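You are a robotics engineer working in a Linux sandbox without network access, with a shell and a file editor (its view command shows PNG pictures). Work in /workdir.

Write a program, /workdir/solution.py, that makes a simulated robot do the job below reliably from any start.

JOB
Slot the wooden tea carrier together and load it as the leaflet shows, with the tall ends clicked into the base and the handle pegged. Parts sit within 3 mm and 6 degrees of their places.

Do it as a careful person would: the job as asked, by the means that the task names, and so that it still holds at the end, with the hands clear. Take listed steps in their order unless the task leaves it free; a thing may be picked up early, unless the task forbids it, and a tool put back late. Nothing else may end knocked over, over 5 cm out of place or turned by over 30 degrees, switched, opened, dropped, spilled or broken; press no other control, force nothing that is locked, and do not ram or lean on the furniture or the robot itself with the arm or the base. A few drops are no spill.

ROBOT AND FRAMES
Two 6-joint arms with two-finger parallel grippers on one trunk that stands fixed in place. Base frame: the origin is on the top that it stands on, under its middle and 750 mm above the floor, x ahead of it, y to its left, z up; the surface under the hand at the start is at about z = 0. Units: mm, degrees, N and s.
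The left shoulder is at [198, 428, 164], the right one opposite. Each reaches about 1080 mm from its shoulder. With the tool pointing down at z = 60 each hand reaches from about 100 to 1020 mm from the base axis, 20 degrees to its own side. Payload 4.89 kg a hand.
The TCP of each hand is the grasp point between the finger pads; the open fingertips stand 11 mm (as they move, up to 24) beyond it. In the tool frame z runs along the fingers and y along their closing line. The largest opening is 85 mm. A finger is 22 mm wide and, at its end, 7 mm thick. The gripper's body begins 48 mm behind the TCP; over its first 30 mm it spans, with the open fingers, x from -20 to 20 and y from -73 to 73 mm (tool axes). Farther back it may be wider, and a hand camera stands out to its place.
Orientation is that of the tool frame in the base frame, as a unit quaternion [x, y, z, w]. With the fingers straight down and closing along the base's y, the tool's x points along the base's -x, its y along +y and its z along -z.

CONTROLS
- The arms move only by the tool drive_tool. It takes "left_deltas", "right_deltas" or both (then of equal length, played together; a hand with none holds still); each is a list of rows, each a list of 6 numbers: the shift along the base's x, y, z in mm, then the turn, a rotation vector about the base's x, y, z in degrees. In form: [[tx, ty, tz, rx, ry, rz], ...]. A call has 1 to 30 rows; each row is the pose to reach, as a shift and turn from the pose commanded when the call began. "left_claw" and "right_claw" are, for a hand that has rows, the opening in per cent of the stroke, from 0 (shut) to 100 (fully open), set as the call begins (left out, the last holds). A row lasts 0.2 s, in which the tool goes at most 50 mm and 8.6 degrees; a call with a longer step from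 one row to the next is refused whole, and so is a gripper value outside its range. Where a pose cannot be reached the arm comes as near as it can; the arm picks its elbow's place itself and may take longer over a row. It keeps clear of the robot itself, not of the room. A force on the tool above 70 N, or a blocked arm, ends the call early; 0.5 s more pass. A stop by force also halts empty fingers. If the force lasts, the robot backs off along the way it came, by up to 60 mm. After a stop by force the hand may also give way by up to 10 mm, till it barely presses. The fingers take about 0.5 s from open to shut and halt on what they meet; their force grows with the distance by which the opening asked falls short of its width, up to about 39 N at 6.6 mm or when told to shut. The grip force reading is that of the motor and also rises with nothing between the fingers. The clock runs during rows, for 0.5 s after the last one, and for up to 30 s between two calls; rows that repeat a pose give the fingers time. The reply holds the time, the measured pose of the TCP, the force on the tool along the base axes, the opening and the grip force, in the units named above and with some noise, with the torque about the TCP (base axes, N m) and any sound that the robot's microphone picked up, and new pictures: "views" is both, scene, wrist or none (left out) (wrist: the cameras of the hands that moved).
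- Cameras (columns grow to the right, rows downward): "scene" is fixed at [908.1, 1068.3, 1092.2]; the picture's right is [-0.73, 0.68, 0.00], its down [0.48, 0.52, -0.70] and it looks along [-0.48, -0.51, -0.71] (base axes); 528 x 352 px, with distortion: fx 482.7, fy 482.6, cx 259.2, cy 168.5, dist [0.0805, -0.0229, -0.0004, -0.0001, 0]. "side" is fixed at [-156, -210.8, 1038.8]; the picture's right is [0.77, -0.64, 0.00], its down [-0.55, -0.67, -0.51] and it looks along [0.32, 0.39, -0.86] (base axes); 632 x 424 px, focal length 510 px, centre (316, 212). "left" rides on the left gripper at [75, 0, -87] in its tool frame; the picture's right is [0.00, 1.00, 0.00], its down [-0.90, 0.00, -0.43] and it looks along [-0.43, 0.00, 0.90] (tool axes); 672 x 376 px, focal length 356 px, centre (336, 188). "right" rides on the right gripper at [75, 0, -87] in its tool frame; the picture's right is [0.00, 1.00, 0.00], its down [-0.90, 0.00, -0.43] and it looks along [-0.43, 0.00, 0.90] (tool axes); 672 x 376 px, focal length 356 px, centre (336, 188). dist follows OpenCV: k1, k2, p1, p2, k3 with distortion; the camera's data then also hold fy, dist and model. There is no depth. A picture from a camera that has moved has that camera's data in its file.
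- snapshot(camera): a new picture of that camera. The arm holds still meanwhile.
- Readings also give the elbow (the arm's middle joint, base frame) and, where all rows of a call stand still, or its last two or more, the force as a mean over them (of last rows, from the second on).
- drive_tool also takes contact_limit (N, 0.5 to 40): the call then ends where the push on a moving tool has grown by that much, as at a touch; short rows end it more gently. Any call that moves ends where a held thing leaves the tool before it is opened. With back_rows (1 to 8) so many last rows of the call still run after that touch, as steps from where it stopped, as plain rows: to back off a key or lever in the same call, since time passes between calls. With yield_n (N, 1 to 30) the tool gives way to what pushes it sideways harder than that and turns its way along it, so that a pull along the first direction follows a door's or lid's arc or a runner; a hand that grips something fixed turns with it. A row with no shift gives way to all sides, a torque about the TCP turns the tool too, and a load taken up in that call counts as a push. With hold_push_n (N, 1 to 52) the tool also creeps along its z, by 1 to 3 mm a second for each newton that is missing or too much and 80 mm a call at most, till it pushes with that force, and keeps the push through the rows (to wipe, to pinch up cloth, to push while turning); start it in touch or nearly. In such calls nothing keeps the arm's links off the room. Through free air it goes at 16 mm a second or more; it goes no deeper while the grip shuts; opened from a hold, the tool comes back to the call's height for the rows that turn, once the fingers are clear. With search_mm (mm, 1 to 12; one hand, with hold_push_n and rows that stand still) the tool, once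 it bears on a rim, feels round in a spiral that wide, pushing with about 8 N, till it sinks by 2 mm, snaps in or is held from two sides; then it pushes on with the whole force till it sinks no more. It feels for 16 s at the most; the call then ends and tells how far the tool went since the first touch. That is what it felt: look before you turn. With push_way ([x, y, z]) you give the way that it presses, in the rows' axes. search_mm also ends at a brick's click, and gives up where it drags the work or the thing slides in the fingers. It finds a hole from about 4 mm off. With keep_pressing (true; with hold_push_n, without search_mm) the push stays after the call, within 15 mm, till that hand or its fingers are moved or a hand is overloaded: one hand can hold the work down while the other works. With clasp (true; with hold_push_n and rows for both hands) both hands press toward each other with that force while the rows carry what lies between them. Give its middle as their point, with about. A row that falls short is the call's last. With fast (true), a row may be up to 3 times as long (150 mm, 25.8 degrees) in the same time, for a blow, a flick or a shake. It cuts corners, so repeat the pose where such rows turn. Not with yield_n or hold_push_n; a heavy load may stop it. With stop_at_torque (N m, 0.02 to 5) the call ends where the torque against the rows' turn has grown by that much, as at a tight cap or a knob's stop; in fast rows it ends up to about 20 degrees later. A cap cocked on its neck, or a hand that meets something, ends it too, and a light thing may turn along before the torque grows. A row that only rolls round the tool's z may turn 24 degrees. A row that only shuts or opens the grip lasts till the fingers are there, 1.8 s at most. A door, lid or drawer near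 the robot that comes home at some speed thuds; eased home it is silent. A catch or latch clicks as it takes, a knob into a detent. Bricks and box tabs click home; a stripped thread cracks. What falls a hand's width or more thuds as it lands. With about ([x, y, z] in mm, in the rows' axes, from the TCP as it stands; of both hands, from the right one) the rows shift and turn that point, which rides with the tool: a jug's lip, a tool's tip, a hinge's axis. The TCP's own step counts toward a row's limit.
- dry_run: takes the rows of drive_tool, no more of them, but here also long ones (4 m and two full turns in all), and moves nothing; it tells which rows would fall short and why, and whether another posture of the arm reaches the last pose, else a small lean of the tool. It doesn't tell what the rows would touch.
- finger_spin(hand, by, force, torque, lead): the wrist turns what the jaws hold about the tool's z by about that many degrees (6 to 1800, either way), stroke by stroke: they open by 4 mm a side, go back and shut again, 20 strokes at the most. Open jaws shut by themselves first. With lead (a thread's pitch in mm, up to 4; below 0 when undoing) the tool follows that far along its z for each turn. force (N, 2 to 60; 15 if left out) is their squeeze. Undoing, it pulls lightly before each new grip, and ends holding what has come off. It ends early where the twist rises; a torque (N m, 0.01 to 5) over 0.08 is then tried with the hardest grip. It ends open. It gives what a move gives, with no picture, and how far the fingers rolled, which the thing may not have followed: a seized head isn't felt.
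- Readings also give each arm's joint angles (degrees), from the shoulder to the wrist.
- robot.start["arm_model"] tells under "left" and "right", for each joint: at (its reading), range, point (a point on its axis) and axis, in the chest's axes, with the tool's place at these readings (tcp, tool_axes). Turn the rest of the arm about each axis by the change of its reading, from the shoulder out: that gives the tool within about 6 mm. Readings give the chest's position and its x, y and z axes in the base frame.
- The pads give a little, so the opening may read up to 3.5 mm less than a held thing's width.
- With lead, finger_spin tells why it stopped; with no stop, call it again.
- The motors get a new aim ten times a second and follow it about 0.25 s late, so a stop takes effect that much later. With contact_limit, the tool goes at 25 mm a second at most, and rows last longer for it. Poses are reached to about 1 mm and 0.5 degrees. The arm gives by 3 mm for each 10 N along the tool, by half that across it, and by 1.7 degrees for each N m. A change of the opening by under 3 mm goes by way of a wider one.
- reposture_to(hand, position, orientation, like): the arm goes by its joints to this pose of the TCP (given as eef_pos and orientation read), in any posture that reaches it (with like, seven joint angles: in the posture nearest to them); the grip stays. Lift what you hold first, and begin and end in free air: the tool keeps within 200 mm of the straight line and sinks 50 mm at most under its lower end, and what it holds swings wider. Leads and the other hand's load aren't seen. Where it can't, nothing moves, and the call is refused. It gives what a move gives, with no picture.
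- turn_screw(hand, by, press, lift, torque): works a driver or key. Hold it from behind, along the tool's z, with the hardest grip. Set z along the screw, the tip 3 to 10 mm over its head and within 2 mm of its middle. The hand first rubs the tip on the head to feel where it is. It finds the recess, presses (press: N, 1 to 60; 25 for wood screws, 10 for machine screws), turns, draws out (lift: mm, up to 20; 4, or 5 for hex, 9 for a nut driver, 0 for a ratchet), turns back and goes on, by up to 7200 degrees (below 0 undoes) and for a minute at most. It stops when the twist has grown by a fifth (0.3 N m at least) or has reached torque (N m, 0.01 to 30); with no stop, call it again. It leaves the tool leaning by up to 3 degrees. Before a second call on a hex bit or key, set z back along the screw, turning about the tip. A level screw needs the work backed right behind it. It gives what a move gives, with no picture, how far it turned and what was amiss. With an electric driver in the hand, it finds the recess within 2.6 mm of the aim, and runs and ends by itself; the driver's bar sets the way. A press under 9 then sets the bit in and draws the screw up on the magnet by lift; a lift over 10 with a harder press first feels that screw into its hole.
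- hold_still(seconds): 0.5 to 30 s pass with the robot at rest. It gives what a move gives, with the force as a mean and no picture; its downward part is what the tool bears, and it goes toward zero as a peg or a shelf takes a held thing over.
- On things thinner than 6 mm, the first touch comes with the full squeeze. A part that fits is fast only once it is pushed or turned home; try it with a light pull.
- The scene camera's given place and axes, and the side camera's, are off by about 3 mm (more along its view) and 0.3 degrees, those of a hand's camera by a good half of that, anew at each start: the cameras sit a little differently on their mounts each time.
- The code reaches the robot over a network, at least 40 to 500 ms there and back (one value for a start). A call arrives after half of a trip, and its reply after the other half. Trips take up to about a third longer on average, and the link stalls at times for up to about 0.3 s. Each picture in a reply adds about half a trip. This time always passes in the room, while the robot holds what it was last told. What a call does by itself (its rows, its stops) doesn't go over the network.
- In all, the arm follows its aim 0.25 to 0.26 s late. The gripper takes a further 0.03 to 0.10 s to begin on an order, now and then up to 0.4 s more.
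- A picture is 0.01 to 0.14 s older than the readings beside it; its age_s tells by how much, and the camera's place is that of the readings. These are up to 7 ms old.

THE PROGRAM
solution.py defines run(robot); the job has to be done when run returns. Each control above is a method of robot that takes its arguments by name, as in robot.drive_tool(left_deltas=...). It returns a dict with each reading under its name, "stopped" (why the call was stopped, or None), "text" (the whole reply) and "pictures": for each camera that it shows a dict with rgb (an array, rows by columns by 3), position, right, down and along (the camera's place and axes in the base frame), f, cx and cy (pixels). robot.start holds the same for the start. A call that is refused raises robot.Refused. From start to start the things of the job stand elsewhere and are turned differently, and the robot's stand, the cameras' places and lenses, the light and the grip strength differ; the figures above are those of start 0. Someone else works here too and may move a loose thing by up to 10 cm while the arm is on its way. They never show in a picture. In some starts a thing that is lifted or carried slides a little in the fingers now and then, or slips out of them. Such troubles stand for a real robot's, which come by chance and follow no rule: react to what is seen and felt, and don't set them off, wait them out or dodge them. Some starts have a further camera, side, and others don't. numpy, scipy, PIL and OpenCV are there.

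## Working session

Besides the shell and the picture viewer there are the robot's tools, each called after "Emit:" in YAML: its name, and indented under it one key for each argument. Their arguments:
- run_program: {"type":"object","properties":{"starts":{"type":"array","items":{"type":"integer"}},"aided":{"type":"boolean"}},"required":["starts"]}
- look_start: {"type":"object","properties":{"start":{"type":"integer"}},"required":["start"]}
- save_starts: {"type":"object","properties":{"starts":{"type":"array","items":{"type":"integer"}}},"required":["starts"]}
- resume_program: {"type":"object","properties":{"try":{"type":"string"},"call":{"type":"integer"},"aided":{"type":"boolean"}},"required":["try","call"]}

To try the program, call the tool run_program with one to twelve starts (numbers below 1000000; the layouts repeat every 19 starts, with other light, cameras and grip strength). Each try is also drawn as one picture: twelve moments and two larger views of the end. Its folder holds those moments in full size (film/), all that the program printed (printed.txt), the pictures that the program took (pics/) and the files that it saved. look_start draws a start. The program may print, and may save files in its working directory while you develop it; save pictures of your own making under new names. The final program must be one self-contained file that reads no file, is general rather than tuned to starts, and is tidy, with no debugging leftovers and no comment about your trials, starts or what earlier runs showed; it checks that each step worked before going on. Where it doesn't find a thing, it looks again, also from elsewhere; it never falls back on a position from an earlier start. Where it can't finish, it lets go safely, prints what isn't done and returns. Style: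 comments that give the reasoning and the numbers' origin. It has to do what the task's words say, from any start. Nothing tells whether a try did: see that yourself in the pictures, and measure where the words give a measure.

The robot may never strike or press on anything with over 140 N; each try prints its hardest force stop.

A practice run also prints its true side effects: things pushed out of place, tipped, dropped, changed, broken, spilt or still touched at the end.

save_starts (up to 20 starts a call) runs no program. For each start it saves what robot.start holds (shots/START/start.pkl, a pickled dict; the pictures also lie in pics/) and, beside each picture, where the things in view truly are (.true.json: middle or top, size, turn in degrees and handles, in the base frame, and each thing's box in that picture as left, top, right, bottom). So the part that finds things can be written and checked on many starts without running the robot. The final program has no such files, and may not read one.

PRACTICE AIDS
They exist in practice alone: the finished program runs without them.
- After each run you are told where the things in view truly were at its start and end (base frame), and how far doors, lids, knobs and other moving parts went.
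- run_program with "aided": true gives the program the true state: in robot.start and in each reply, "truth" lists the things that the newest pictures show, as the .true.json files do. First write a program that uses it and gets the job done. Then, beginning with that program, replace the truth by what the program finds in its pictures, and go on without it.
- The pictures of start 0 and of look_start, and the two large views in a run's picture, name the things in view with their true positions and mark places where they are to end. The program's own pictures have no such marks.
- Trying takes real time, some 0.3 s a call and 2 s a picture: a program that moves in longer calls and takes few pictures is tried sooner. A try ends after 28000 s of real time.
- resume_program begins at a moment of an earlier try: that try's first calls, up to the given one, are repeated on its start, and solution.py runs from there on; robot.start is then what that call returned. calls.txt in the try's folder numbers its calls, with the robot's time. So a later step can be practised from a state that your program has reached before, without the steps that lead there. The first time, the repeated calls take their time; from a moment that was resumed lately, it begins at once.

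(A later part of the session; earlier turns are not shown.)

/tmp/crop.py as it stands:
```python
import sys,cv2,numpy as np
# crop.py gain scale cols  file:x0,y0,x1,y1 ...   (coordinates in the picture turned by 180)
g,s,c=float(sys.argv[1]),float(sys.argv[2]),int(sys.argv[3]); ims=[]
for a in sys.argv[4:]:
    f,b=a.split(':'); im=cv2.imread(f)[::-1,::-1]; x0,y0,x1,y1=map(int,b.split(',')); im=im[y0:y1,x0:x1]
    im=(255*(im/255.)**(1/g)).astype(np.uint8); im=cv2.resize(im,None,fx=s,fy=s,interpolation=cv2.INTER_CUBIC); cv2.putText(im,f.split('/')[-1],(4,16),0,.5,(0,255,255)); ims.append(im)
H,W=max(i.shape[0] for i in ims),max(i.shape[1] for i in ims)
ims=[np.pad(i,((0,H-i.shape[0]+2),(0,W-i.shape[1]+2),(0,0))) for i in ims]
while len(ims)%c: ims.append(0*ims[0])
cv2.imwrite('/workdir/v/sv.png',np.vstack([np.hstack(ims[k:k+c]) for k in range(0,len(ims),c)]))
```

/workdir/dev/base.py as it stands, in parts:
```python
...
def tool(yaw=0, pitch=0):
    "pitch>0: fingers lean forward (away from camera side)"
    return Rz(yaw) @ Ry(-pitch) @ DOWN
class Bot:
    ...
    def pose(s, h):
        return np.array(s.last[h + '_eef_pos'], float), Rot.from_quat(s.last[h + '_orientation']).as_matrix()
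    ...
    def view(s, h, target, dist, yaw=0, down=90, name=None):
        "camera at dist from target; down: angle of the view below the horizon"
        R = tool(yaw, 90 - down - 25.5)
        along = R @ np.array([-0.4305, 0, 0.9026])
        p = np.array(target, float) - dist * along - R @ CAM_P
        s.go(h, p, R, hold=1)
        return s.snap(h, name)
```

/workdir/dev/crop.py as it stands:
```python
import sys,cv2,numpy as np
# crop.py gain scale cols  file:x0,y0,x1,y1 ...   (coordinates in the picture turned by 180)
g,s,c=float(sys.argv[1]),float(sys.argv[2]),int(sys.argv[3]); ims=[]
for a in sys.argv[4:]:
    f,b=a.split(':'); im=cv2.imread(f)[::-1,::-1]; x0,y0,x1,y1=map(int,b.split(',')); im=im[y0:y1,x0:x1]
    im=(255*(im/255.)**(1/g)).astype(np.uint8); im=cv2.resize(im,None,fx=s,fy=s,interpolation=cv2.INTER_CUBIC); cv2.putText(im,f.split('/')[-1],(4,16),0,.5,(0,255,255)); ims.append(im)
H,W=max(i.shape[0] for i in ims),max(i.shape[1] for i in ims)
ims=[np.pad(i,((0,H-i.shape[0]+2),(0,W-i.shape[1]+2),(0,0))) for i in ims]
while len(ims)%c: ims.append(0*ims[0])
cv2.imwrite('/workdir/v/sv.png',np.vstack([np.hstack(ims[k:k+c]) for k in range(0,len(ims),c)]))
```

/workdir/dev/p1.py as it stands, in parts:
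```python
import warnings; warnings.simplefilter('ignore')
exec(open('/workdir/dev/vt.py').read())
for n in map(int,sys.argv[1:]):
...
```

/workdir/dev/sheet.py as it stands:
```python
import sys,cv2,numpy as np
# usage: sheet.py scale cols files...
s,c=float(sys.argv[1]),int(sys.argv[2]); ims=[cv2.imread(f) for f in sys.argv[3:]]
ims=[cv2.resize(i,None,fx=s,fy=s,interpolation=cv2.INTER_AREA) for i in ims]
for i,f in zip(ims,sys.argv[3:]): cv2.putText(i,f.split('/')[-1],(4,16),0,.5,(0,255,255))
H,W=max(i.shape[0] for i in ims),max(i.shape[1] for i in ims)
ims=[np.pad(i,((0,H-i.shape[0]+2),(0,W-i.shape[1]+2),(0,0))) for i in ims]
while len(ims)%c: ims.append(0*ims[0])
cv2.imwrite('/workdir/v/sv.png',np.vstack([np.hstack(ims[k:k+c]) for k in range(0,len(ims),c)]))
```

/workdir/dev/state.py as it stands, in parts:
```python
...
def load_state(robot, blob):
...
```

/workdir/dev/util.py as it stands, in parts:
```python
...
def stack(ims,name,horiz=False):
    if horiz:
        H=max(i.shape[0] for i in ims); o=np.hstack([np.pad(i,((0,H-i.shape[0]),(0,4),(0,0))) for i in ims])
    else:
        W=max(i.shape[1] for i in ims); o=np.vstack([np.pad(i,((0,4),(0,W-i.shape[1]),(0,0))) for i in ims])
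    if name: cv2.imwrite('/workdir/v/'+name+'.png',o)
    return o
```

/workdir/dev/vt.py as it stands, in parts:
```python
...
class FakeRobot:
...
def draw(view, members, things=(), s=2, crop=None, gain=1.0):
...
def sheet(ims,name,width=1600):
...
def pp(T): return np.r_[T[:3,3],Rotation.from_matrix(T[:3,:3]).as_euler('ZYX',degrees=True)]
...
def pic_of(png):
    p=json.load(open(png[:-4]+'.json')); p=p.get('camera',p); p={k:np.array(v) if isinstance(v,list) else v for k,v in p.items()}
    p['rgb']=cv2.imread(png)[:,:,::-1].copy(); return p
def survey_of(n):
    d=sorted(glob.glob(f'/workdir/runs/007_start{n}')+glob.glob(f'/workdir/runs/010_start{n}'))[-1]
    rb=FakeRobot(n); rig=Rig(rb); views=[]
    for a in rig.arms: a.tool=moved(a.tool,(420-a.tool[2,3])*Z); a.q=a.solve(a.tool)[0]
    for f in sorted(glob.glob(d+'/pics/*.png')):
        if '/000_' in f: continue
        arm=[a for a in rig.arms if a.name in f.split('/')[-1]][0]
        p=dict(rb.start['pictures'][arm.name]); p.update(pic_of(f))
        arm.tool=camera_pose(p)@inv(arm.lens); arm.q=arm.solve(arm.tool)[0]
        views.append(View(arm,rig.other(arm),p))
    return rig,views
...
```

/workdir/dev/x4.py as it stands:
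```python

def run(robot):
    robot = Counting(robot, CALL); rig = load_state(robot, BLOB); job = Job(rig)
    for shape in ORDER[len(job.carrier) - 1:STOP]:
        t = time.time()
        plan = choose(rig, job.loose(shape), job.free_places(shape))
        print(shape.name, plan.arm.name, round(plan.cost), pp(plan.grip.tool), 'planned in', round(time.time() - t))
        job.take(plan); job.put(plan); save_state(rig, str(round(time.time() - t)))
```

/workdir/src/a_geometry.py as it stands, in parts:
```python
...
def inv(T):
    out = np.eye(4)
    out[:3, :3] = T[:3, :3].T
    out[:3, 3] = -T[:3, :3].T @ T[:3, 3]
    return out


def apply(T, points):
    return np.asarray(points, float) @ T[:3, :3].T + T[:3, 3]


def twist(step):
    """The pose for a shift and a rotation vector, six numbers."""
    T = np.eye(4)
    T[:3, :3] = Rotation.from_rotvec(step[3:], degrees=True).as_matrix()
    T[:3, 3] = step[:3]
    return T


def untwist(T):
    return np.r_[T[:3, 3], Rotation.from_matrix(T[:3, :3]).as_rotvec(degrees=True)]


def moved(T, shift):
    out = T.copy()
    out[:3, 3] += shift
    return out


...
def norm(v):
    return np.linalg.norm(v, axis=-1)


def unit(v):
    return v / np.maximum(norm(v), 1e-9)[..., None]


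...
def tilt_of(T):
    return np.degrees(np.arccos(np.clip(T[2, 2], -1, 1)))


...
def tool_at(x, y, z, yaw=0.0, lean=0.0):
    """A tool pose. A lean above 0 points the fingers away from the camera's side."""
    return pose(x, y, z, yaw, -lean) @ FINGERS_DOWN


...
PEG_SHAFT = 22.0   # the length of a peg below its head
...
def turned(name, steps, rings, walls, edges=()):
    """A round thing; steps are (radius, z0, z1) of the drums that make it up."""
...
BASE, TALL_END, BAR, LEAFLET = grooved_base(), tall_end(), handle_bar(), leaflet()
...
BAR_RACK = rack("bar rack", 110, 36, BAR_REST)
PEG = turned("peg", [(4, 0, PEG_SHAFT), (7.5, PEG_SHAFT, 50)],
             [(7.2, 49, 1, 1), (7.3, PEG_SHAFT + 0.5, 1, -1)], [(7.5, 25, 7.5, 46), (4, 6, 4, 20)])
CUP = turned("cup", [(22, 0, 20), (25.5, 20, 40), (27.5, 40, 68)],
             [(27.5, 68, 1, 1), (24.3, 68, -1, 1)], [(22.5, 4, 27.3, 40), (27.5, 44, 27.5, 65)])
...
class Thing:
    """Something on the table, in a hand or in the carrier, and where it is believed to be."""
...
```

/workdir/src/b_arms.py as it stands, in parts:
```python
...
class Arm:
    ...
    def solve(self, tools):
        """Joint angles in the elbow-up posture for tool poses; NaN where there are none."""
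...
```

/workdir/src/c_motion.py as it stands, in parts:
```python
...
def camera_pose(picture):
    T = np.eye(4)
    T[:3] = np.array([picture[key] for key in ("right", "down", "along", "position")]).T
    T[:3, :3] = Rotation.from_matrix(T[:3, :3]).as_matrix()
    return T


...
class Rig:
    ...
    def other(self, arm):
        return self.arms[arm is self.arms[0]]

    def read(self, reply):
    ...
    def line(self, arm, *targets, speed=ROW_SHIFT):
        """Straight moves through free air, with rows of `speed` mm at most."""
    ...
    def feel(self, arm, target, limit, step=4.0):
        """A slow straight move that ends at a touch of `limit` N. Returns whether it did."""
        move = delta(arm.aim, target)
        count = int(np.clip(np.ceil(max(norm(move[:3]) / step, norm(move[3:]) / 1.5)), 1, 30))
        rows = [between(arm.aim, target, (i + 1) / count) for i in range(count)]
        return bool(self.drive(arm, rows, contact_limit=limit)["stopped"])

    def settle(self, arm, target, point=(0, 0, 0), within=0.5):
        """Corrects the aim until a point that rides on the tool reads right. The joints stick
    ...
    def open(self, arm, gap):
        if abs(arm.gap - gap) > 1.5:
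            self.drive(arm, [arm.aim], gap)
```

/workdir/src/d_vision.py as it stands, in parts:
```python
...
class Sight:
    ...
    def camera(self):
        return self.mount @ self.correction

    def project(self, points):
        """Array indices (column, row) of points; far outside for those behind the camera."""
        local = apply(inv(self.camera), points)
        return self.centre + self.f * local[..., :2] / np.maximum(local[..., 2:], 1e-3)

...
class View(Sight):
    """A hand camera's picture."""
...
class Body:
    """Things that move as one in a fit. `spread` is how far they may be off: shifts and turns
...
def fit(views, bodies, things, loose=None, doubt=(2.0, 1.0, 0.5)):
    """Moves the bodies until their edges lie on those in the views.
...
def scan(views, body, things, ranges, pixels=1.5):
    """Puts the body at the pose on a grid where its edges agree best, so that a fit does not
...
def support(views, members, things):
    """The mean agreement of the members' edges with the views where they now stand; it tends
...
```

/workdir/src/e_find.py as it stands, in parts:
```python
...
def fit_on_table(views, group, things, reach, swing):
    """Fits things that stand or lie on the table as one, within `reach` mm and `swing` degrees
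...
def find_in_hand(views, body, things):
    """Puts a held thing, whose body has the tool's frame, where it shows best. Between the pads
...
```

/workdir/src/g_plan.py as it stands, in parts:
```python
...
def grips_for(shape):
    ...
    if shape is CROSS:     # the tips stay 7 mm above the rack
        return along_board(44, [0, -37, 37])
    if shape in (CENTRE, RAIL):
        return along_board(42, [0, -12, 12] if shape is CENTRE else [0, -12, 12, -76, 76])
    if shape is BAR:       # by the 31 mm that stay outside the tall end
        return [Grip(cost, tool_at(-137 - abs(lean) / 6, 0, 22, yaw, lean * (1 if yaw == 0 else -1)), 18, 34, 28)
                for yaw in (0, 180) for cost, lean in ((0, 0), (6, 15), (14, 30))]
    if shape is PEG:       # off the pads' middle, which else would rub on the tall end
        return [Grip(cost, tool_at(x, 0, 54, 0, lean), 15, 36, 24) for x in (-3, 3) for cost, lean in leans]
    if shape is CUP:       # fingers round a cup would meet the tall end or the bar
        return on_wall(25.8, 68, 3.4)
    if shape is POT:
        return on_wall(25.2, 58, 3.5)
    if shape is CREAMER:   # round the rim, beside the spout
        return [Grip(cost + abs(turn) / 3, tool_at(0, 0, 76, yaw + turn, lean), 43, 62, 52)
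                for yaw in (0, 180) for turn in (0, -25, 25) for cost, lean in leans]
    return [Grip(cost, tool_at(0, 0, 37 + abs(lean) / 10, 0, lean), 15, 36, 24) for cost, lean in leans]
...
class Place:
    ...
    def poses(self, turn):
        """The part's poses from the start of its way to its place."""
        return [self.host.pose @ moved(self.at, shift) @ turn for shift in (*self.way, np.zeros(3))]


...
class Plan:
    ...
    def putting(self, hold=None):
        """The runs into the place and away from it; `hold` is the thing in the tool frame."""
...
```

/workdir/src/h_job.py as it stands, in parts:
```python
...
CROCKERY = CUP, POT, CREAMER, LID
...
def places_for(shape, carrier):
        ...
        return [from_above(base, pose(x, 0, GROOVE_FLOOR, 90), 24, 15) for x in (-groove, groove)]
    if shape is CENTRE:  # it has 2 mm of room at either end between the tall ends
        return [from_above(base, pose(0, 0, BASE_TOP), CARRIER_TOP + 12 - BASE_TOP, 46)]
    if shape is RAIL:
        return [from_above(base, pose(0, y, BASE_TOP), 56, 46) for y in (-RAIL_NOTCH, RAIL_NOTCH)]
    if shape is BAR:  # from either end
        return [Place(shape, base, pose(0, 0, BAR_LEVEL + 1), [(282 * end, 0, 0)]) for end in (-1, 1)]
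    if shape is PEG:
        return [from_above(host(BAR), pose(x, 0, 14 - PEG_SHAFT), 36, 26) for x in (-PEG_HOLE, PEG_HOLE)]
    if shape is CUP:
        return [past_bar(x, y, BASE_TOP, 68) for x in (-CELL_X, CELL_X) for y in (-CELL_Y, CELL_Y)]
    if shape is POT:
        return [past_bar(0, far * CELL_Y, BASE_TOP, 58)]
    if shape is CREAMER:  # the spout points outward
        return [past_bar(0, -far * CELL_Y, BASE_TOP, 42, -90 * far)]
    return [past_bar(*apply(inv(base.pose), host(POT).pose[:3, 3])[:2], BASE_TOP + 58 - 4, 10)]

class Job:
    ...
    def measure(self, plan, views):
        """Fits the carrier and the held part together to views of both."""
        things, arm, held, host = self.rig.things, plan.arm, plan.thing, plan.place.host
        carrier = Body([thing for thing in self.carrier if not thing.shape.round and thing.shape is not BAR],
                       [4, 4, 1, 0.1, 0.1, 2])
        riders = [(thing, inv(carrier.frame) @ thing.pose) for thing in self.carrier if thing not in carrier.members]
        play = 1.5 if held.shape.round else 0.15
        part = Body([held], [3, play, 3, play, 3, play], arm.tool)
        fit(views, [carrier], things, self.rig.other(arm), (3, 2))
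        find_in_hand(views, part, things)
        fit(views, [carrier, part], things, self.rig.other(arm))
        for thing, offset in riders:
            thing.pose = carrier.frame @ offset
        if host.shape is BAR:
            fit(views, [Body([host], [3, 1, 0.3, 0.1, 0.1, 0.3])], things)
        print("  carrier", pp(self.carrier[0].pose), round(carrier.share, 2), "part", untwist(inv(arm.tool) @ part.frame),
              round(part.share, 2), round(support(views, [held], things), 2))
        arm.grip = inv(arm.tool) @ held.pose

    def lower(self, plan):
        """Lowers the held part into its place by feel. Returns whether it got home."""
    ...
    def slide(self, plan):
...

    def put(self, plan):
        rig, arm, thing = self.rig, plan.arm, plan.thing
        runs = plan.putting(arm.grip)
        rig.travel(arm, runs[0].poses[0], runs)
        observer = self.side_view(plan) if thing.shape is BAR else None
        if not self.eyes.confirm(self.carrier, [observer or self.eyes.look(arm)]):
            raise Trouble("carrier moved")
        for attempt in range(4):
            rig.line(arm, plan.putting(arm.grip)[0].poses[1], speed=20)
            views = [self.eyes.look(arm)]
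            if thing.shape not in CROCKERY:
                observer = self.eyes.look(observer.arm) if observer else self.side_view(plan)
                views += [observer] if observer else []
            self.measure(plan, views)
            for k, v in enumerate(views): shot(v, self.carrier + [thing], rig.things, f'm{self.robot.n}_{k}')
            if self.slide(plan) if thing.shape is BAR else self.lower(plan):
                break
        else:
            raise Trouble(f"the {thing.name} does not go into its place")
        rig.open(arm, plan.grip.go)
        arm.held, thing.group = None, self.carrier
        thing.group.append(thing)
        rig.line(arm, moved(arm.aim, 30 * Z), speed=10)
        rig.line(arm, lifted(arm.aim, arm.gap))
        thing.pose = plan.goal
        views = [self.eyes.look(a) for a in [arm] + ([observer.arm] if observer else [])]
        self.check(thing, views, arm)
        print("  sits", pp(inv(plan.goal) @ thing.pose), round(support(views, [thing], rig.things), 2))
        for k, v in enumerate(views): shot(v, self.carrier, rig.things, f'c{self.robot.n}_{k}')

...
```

View /workdir/v/sv.png

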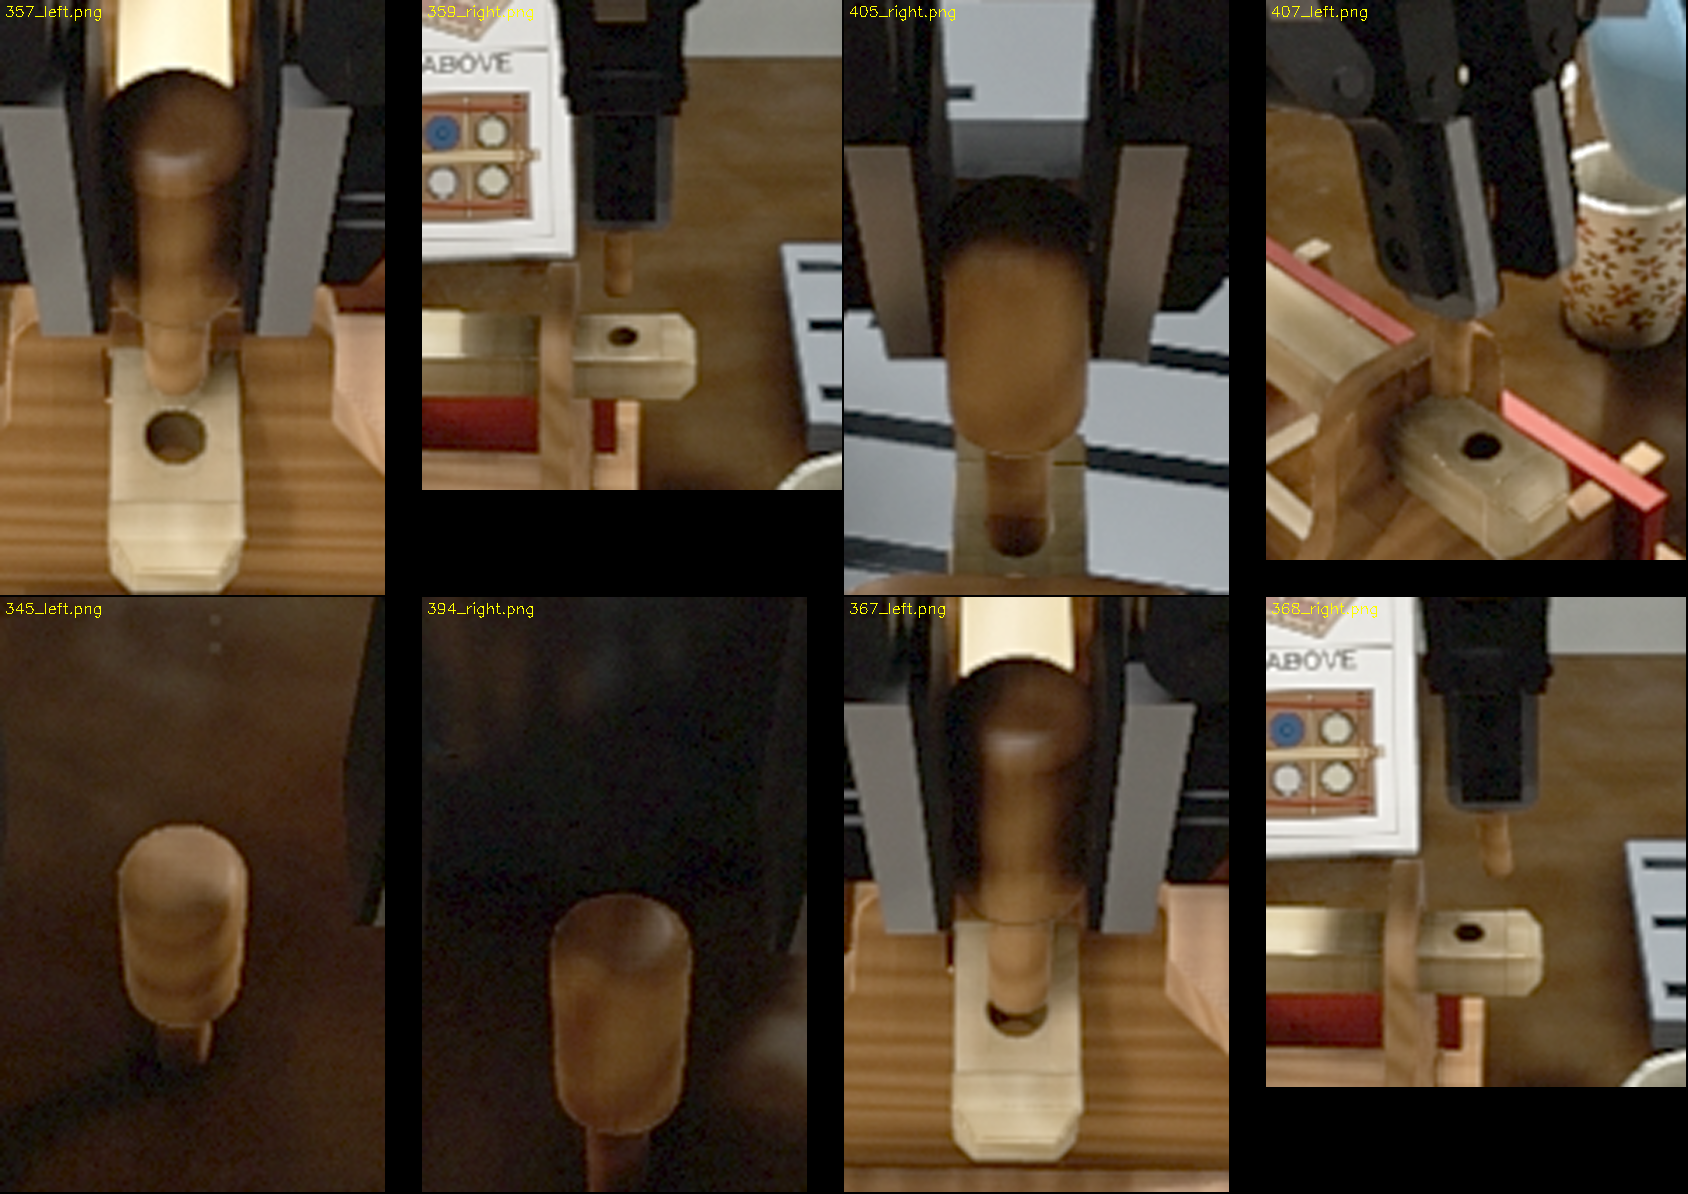

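```bash
cd /workdir && cat > dev/replay.py <<'E'
import warnings; warnings.simplefilter('ignore')
exec(open('/workdir/dev/vt.py').read()); _pp=pp
exec(open('/workdir/dev/state.py').read())
def rig_at(run, call, n=0):
    return load_state(FakeRobot(n), base64.b64encode(zlib.compress(open(f'/workdir/runs/{run}/state_{call}.pkl','rb').read())))
def views_from(rig, run, names, gaps):
    "views for pictures like '357_left'; both arms are put where these pictures were taken"
    pics=[]
    for nm,g in zip(names,gaps):
        arm=[a for a in rig.arms if a.name in nm][0]
        p=dict(rig.robot.start['pictures'][arm.name]); p.update(pic_of(f'/workdir/runs/{run}/pics/{nm}.png'))
        arm.tool=moved(camera_pose(p)@inv(arm.lens),arm.level*Z); arm.q=arm.solve(arm.tool)[0]; arm.gap=g; pics.append((arm,p))
    return [View(a,rig.other(a),p) for a,p in pics]
def rectify(view, frame, xs, zs, gain=1.8, s=12):
    "the picture redrawn on the x-z plane of a frame, with a mm grid"
    X_,Z_=np.meshgrid(np.arange(xs[0],xs[1],1/s),np.arange(zs[1],zs[0],-1/s))
    P=apply(frame,np.stack([X_,0*X_,Z_],-1)); im=cv2.remap(view.rgb[:,:,::-1].copy(),view.project(P).astype(np.float32),None,cv2.INTER_CUBIC)
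    im=(255*(im/255.)**(1/gain)).astype(np.uint8)
    for x in range(int(np.ceil(xs[0]/5))*5,int(xs[1]),5): cv2.putText(im,str(x),(int((x-xs[0])*s),12),0,.35,(0,255,255)); im[::4,int((x-xs[0])*s)]=(0,255,0)
    for z in range(int(np.ceil(zs[0]/5))*5+5,int(zs[1]),5): cv2.putText(im,str(z),(0,int((zs[1]-z)*s)),0,.35,(0,255,255)); im[int((zs[1]-z)*s),::4]=(0,255,0)
    return im
E
cat > /tmp/a.py <<'E'
exec(open('/workdir/dev/replay.py').read())
rig=rig_at('018_start0',293); V=views_from(rig,'018_start0',['357_left','359_right'],[14.8,16])
arm=rig.arms[0]; g=twist(np.array([1.36,0,-.49,0,0,0]))@inv(tool_at(-3,0,54,0,0))
peg=Thing(PEG,arm.tool@g); print(pp(peg.pose),pp(V[1].camera))
def facing(v,T):
    d=v.camera[:3,3]-T[:3,3]; return pose(*T[:3,3],np.degrees(np.arctan2(d[1],d[0]))+90)
ims=[rectify(V[1],facing(V[1],peg.pose),(-16,16),(-10,30)), rectify(V[0],facing(V[0],peg.pose),(-16,16),(-20,70),s=8)]
V2=views_from(rig,'018_start0',['345_left'],[36]); p=[t for t in rig.things if t.shape is PEG]; p=min(p,key=lambda t:norm(t.middle-arm.tool[:3,3])); fit_on_table(V2,[p],rig.things,5,0); print(pp(p.pose))
ims.append(rectify(V2[0],facing(V2[0],p.pose),(-16,16),(-20,70),s=8))
sheet(ims,'a')
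E
python3 /tmp/a.py
```

```text
[298.71  63.35 144.2   88.6    0.02  -1.41] [ 34.75  61.08 346.1   90.41  -0.07 117.03]
[148.8  664.23  -0.    -0.     0.     0.  ]
```

View /workdir/v/a.png

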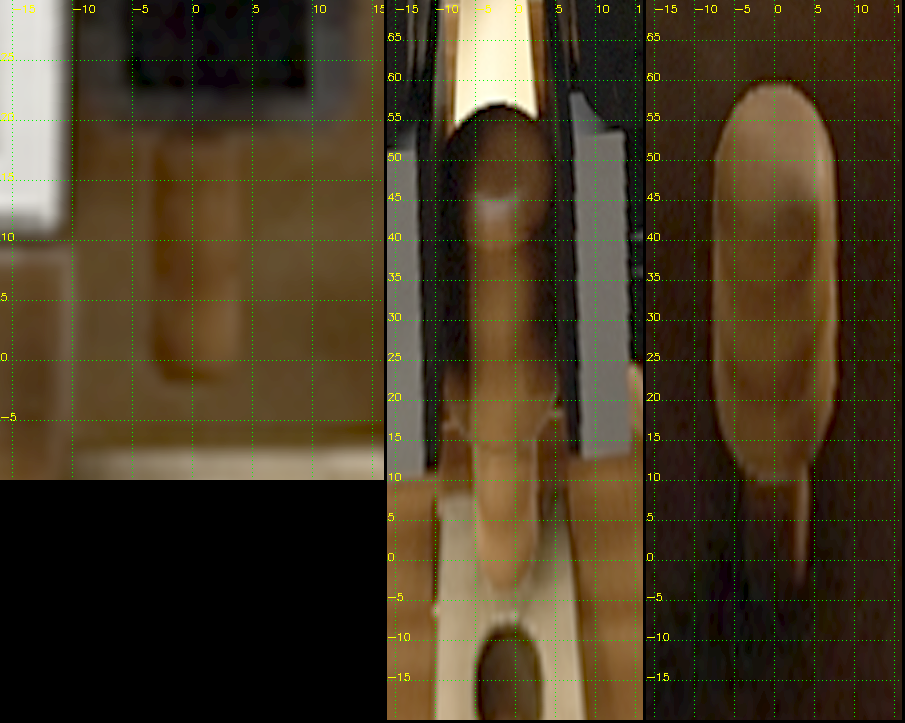

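```bash
cd /workdir && python3 - <<'E'
s=open('src/a_geometry.py').read()
old=s[s.index('PEG = turned('):s.index('CUP = turned(')]
s=s.replace(old,'''PEG = turned("peg", [(3.7, 0, PEG_SHAFT), (7.5, PEG_SHAFT, 50)],
             [(6.8, 49, 1, 1), (7.3, PEG_SHAFT + 0.5, 1, -1), (2.2, 0, 1, -1)],
             [(7.5, 25, 7.5, 46), (3.7, 5, 3.7, 20)])
''')
open('src/a_geometry.py','w').write(s)
E
cat > /tmp/a.py <<'E'
exec(open('/workdir/dev/replay.py').read())
ims=[]
for call,names,g in ((293,['357_left','359_right'],twist(np.array([1.36,0,-.49,0,0,0]))@inv(tool_at(-3,0,54,0,0))),(293,['367_left','368_right'],twist(np.array([1.36,0,-.49,0,0,0]))@inv(tool_at(-3,0,54,0,0))),
   (331,['405_right','407_left'],twist(np.array([1.0,0,.78,0,0,0]))@inv(tool_at(3,0,54,0,-15))),(331,['416_right','417_left'],twist(np.array([1.0,0,.78,0,0,0]))@inv(tool_at(3,0,54,0,-15))),(331,['429_right','430_left'],twist(np.array([1.0,0,.78,0,0,0]))@inv(tool_at(3,0,54,0,-15)))):
    rig=rig_at('018_start0',call); V=views_from(rig,'018_start0',names,[14.8,16]); arm=V[0].arm
    rig.things=[t for t in rig.things if t.shape is not PEG]
    best=None
    for sg in (1,-1):
        gg=g if sg==1 else twist(np.array([1.0,0,.78,0,0,0]))@inv(tool_at(3,0,54,0,15))
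        if best is None or tilt_of(arm.tool@gg)<tilt_of(arm.tool@best): best=gg
    peg=Thing(PEG,arm.tool@best); 
    ims.append(draw(V[0],[peg],rig.things,4,15,1.6))
    frame=moved(arm.tool,peg.pose[:3,3]-arm.tool[:3,3])
    b=Body([peg],[2,1.5,3,.3,3,.3],frame); p0=b.prior
    sc=scan(V[:1],b,rig.things,[4,2,4,0,0,0],1.0); a=untwist(inv(p0)@b.frame); b.prior=p0
    fit(V[:1],[b],rig.things)
    print(names,'scan',round(sc,2),a,'fit',untwist(inv(p0)@b.frame),round(b.share,2),round(support(V[:1],[peg],rig.things),2),b.error)
    ims.append(draw(V[0],[peg],rig.things,4,15,1.6)); ims.append(draw(V[1],[peg],rig.things,4,15,1.6))
sheet(ims,'a')
E
python3 /tmp/a.py; for d in runs/007_start* runs/010_start*; do echo -n "$(stat -c %y $d/calls.txt | cut -c12-19) "; done
```

```text
['357_left', '359_right'] scan 0.29 [ 3.52  0.78 -3.91  0.    0.    0.  ] fit [ 2.3   1.04 -0.85  0.05  3.48 -0.  ] 0.67 0.26 [0.61 0.12 0.97 0.25 0.57 0.3 ]
['367_left', '368_right'] scan 0.25 [-0.39  1.17 -1.56  0.    0.    0.  ] fit [-0.25  1.06 -1.99 -0.03  0.33 -0.  ] 0.69 0.25 [0.55 0.15 0.98 0.26 0.66 0.3 ]
['405_right', '407_left'] scan 0.31 [ 1.86 -0.37 -0.37  0.    0.    0.  ] fit [-1.03 -0.39  2.32 -0.05 -0.51  0.01] 0.62 0.28 [0.55 0.13 1.05 0.27 1.36 0.3 ]
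['416_right', '417_left'] scan 0.31 [-1.86 -0.74  3.35  0.    0.    0.  ] fit [ 0.61 -0.58  0.01 -0.    0.45  0.  ] 0.6 0.3 [0.52 0.12 0.77 0.26 1.25 0.3 ]
['429_right', '430_left'] scan 0.31 [-1.49 -0.74  2.61  0.    0.    0.  ] fit [ 0.37 -0.52 -0.37 -0.01 -0.49  0.  ] 0.6 0.27 [0.41 0.12 0.88 0.26 1.04 0.3 ]
00:00:00 00:00:00 00:00:00 00:00:00 00:00:00 00:00:00 00:00:00 00:00:00 00:00:00 00:00:00 00:00:00 00:00:00 00:00:00 00:00:00 00:00:00 00:00:00 00:00:00 00:00:00 00:00:00 00:00:00 00:00:00 00:00:00 
```

View /workdir/v/a.png

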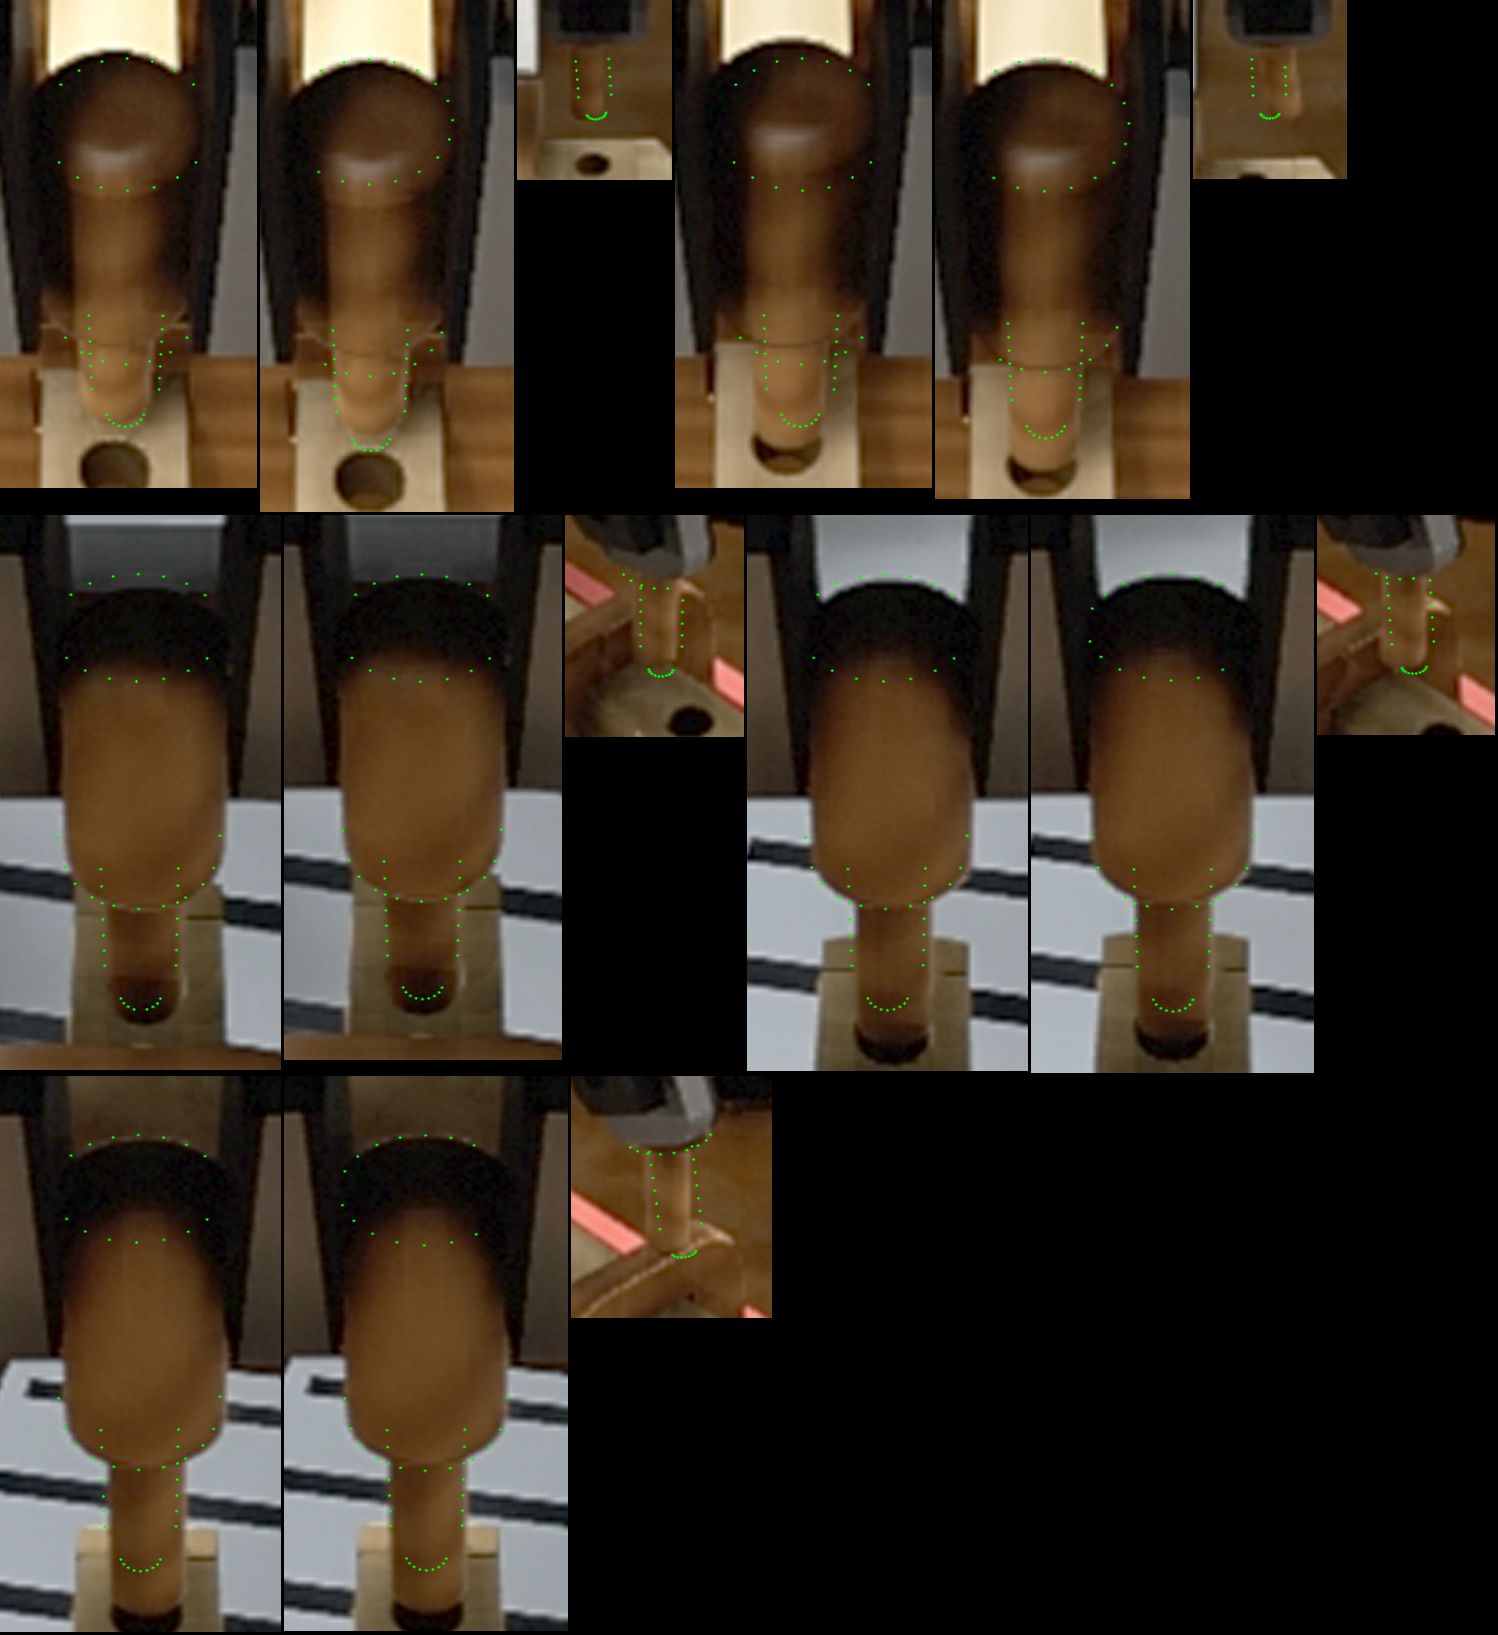

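```bash
cd /workdir && for r in 012 013 014 015 016 017; do echo "== $r"; grep -E "planned|part \[|hold off" runs/${r}_start0/printed.txt | sed -E 's/carrier \[[^]]*\] //' | cut -c1-110; done; grep -h -i -o "heard[^\"]*" runs/01*/printed.txt | sort | uniq -c
```

```text
== 012
hold off [ 0.41  0.23 -0.71  0.15 -0.34  0.16] 8.2
0.9981060606060606 part [-0.12  0.47  0.24 -0.46  0.08  0.21] 0.8927613941018767 [0.21 0.07 0.19 0.07 0.09 0.1
== 013
== 014
hold off [-0.19  0.26  0.25  0.16  0.14  0.05] 8.0
0.952 part [-0.15  0.61  2.89 -0.15  0.16  0.18] 0.9423076923076923 [0.09 0.07 0.13 0.12 0.12 0.07] 0.71178084
== 015
== 016
tall end left 4 [  0.   0. 118. 180.   0. 180.] planned in 0
hold off [-0.14 -0.19  0.34  0.27  0.09  0.19] 8.3
  0.99 part [-0.01  0.55 -0.11 -0.28 -0.03  0.13] 0.87 0.54
tall end left 2 [  0.   0. 118. 180.   0. 180.] planned in 0
hold off [-0.63 -0.19  0.3  -0.02  0.05  0.19] 8.2
  0.97 part [-0.36  0.63  0.09 -0.2   0.04  0.09] 0.89 0.55
cross board left 24 [  0.   0.  44. 180.   0. 180.] planned in 6
hold off [ 0.34  1.38  0.26 -0.04  0.01  0.26] 8.1
  0.92 part [ 0.79  0.56  0.31 -0.03  0.12  0.11] 0.95 0.68
  0.92 part [ 0.1   0.41  0.14 -0.05 -0.12  0.09] 0.92 0.69
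cross board left 24 [  0.   0.  44. 180.   0. 180.] planned in 3
hold off [ 0.22 -0.22  0.56  0.28 -0.15 -0.24] 8.0
  0.91 part [ 0.01  0.53 -0.48 -0.19  0.    0.24] 0.93 0.72
centre board right 16 [  0.   0.  42. 180.   0. 180.] planned in 2
hold off [-0.23  0.41  0.75  0.07  0.24 -0.17] 7.9
  0.97 part [ 5.26 -0.3   0.54  0.19  0.05 -0.18] 0.78 0.45
  0.95 part [ 7.33 -0.    1.06 -0.01  8.31 -0.01] 0.45 0.17
  0.96 part [ 3.06 -0.03 -0.7  -0.01  1.34  0.03] 0.39 0.15
  0.97 part [-3.07 -0.17  2.21  0.07  8.08  0.18] 0.45 0.2
== 017
centre board right 16 [  0.   0.  42. 180.   0. 180.] planned in 3
hold off [ 0.49  0.41  0.62 -0.01 -0.32 -0.11] 7.6
  0.96 part [-0.66 -0.14  0.64  0.22  0.13 -0.17] 0.92 0.67
  0.96 part [ 0.17 -0.32 -0.17  0.31 -0.18 -0.05] 0.93 0.67
side rail right 16 [  0.   0.  42. 180.   0. 180.] planned in 6
hold off [ 0.49 -0.26 -0.18 -0.14 -0.08  0.08] 8.0
  0.97 part [-8.04 -0.33 -0.37  0.21 -0.09 -0.14] 0.92 0.65
side rail right 16 [  0.   0.  42. 180.   0. 180.] planned in 4
hold off [-0.18  0.38 -0.58 -0.47 -0.16  0.02] 8.1
  0.97 part [ 4.2  -0.15 -0.45  0.25  0.22 -0.06] 0.96 0.68
handle bar left 9 [-137.    0.   22.  180.    0.  180.] planned in 1
hold off [-0.72 -0.65 -0.09  0.12 -0.34 -0.06] 17.9
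      1 heard: snap
      4 heard: snap']
```

```bash
cd /workdir
python3 - <<'E'
s=open('src/h_job.py').read()
s=s.replace('''pose(x, 0, 14 - PEG_SHAFT), 36, 26)''','''pose(x, 0, 14 - PEG_SHAFT), 46)''')
s=s.replace('''        part = Body([held], [3, play, 3, play, 3, play], arm.tool)
        fit(views, [carrier], things, self.rig.other(arm), (3, 2))
        find_in_hand(views, part, things)
''','''        slide = 0.2 if held.shape is PEG else 3
        part = Body([held], [slide, play, slide, 0.15, slide, 0.15], arm.tool)
        fit(views, [carrier], things, self.rig.other(arm), (3, 2))
        if held.shape is not PEG:
            find_in_hand(views, part, things)
''')
s=s.replace('''    def put(self, plan):''','''    def peg(self, plan):
        rig, arm = self.rig, plan.arm
        start, home = plan.putting(arm.grip)[0].poses[1:]
        along, height = unit(home[:3, 0] * (1, 1, 0)), start[2, 3] - home[2, 3]
        for shift in (0, 3.5, -3.5, 7, -7):
            above = moved(home, shift * along + height * Z)
            if not rig.feel(arm, above, 3):
                rig.settle(arm, above, arm.grip[:3, 3], 0.6)
                rig.feel(arm, moved(arm.aim, -(height + 8) * Z), 3, 2)
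            short = arm.tool[2, 3] - home[2, 3]
            print("  hop", shift, round(short, 1), arm.force)
            if short < 12:
                return True
            height = short + 4
            rig.line(arm, moved(arm.aim, 4 * Z))
        return False

    def put(self, plan):''')
s=s.replace("if thing.shape not in CROCKERY:","if thing.shape not in (PEG, *CROCKERY):")
s=s.replace("if self.slide(plan) if thing.shape is BAR else self.lower(plan):","if {BAR: self.slide, PEG: self.peg}.get(thing.shape, self.lower)(plan):")
open('src/h_job.py','w').write(s)
s=open('src/g_plan.py').read()
s=s.replace("tool_at(x, 0, 54, 0, lean), 15, 36, 24) for x in (-3, 3)","tool_at(x, 0, 50 + abs(lean) / 5, 0, lean), 15, 36, 24) for x in (-3, 3)")
open('src/g_plan.py','w').write(s)
E
./blob.sh runs/018_start0 293; echo "STOP=17" >> dev/blob.py; ./build.sh dev/state.py dev/blob.py dev/x4.py
```

```text
2009 solution.py
```

Emit:
resume_program:
  try: "018_start0"
  call: 293
  aided: true

```text
start 0: the program crashed; ended at 604 s after 13 calls; force stops 0; side effects: carrier peg is still touched; picture: runs/019_start0/film.png
truly, at the start (base frame, mm): grooved base middle [302.0, 192.0, 9.0], turned -91.0 degrees; cross board middle [357.0, 466.0, 31.0], turned -101.0 degrees; cross board middle [350.0, 427.0, 31.0], turned -101.0 degrees; centre board middle [400.0, -144.0, 26.0], turned -91.0 degrees; side rail middle [440.0, -145.0, 26.0], turned -91.0 degrees; side rail middle [480.0, -146.0, 26.0], turned -91.0 degrees; handle bar middle [335.0, 623.0, 31.0], turned 0.0 degrees; locking peg middle [192.0, 395.0, 25.0], turned 162.0 degrees; locking peg middle [148.0, 664.0, 25.0], turned -89.0 degrees; flowered tea cup middle [62.0, 114.0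, 34.0], turned 114.0 degrees; flowered tea cup middle [150.0, -116.0, 34.0], turned 163.0 degrees; flowered tea cup middle [103.0, 213.0, 34.0], turned 177.0 degrees; flowered tea cup middle [290.0, -8.0, 34.0], turned 3.0 degrees; steel creamer middle [177.0, -272.0, 37.0], turned -113.0 degrees; blue sugar pot middle [311.0, -220.0, 29.0], turned 146.0 degrees; blue pot lid middle [70.0, 561.0, 14.0], turned -144.0 degrees
truly, at the end (base frame, mm): grooved base middle [303.0, 258.0, 9.0], turned -93.0 degrees; cross board middle [305.0, 296.0, 34.0], turned -93.0 degrees; cross board middle [301.0, 220.0, 34.0], turned -93.0 degrees; centre board middle [303.0, 259.0, 39.0], turned -93.0 degrees; side rail middle [229.0, 263.0, 39.0], turned -93.0 degrees; side rail middle [377.0, 254.0, 39.0], turned -93.0 degrees; handle bar middle [324.0, 228.0, 67.0], turned -64.0 degrees; locking peg middle [192.0, 395.0, 25.0], turned 162.0 degrees; locking peg middle [296.0, 62.0, 190.0], turned 150.0 degrees; flowered tea cup middle [62.0, 114.0, 34.0], turned 114.0 degrees; flowered tea cup middle [150.0, -116.0, 34.0], turned 163.0 degrees; flowered tea cup middle [103.0, 213.0, 34.0], turned 177.0 degrees; flowered tea cup middle [290.0, -8.0, 34.0], turned 3.0 degrees; steel creamer middle [177.0, -272.0, 37.0], turned -113.0 degrees; blue sugar pot middle [311.0, -220.0, 29.0], turned 146.0 degrees; blue pot lid middle [70.0, 561.0, 14.0], turned -144.0 degrees
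peg left 16 [ -3.   0.  50. 180.   0. 180.] planned in 3
hold off [ 0.13 -0.15 -1.28 -0.47 -0.01  0.13] 14.8
Traceback (most recent call last):
  File "solution.py", line 2009, in run
    job.take(plan); job.put(plan); save_state(rig, str(round(time.time() - t)))
                    ~~~~~~~^^^^^^
  File "solution.py", line 1926, in put
    raise Trouble("carrier moved")
<run_path>.Trouble: carrier moved
```

```bash
cd /workdir/runs/019_start0 && ls film; sed -n 278,296p calls.txt; python3 ../../dev/sheet.py 0.75 3 $(ls film/*.png film/*.jpg 2>/dev/null | head -12 | tail -6)
```

```text
00_504s.png
01_504s.png
02_532s.png
03_532s.png
04_532s.png
05_562s.png
06_562s.png
07_594s.png
08_594s.png
09_594s.png
10_604s.png
11_604s.png
278 546.3 s snapshot
279 548.4 s drive_tool
280 548.7 s snapshot
281 549.2 s snapshot
282 551.0 s drive_tool
283 552.2 s drive_tool
284 553.5 s drive_tool
285 557.8 s drive_tool
286 562.3 s drive_tool
287 566.7 s drive_tool
288 571.1 s drive_tool
289 572.2 s drive_tool
290 574.4 s drive_tool
291 575.6 s drive_tool
292 575.9 s snapshot
293 576.4 s snapshot
294 580.6 s drive_tool
295 585.7 s drive_tool
296 586.0 s snapshot
```

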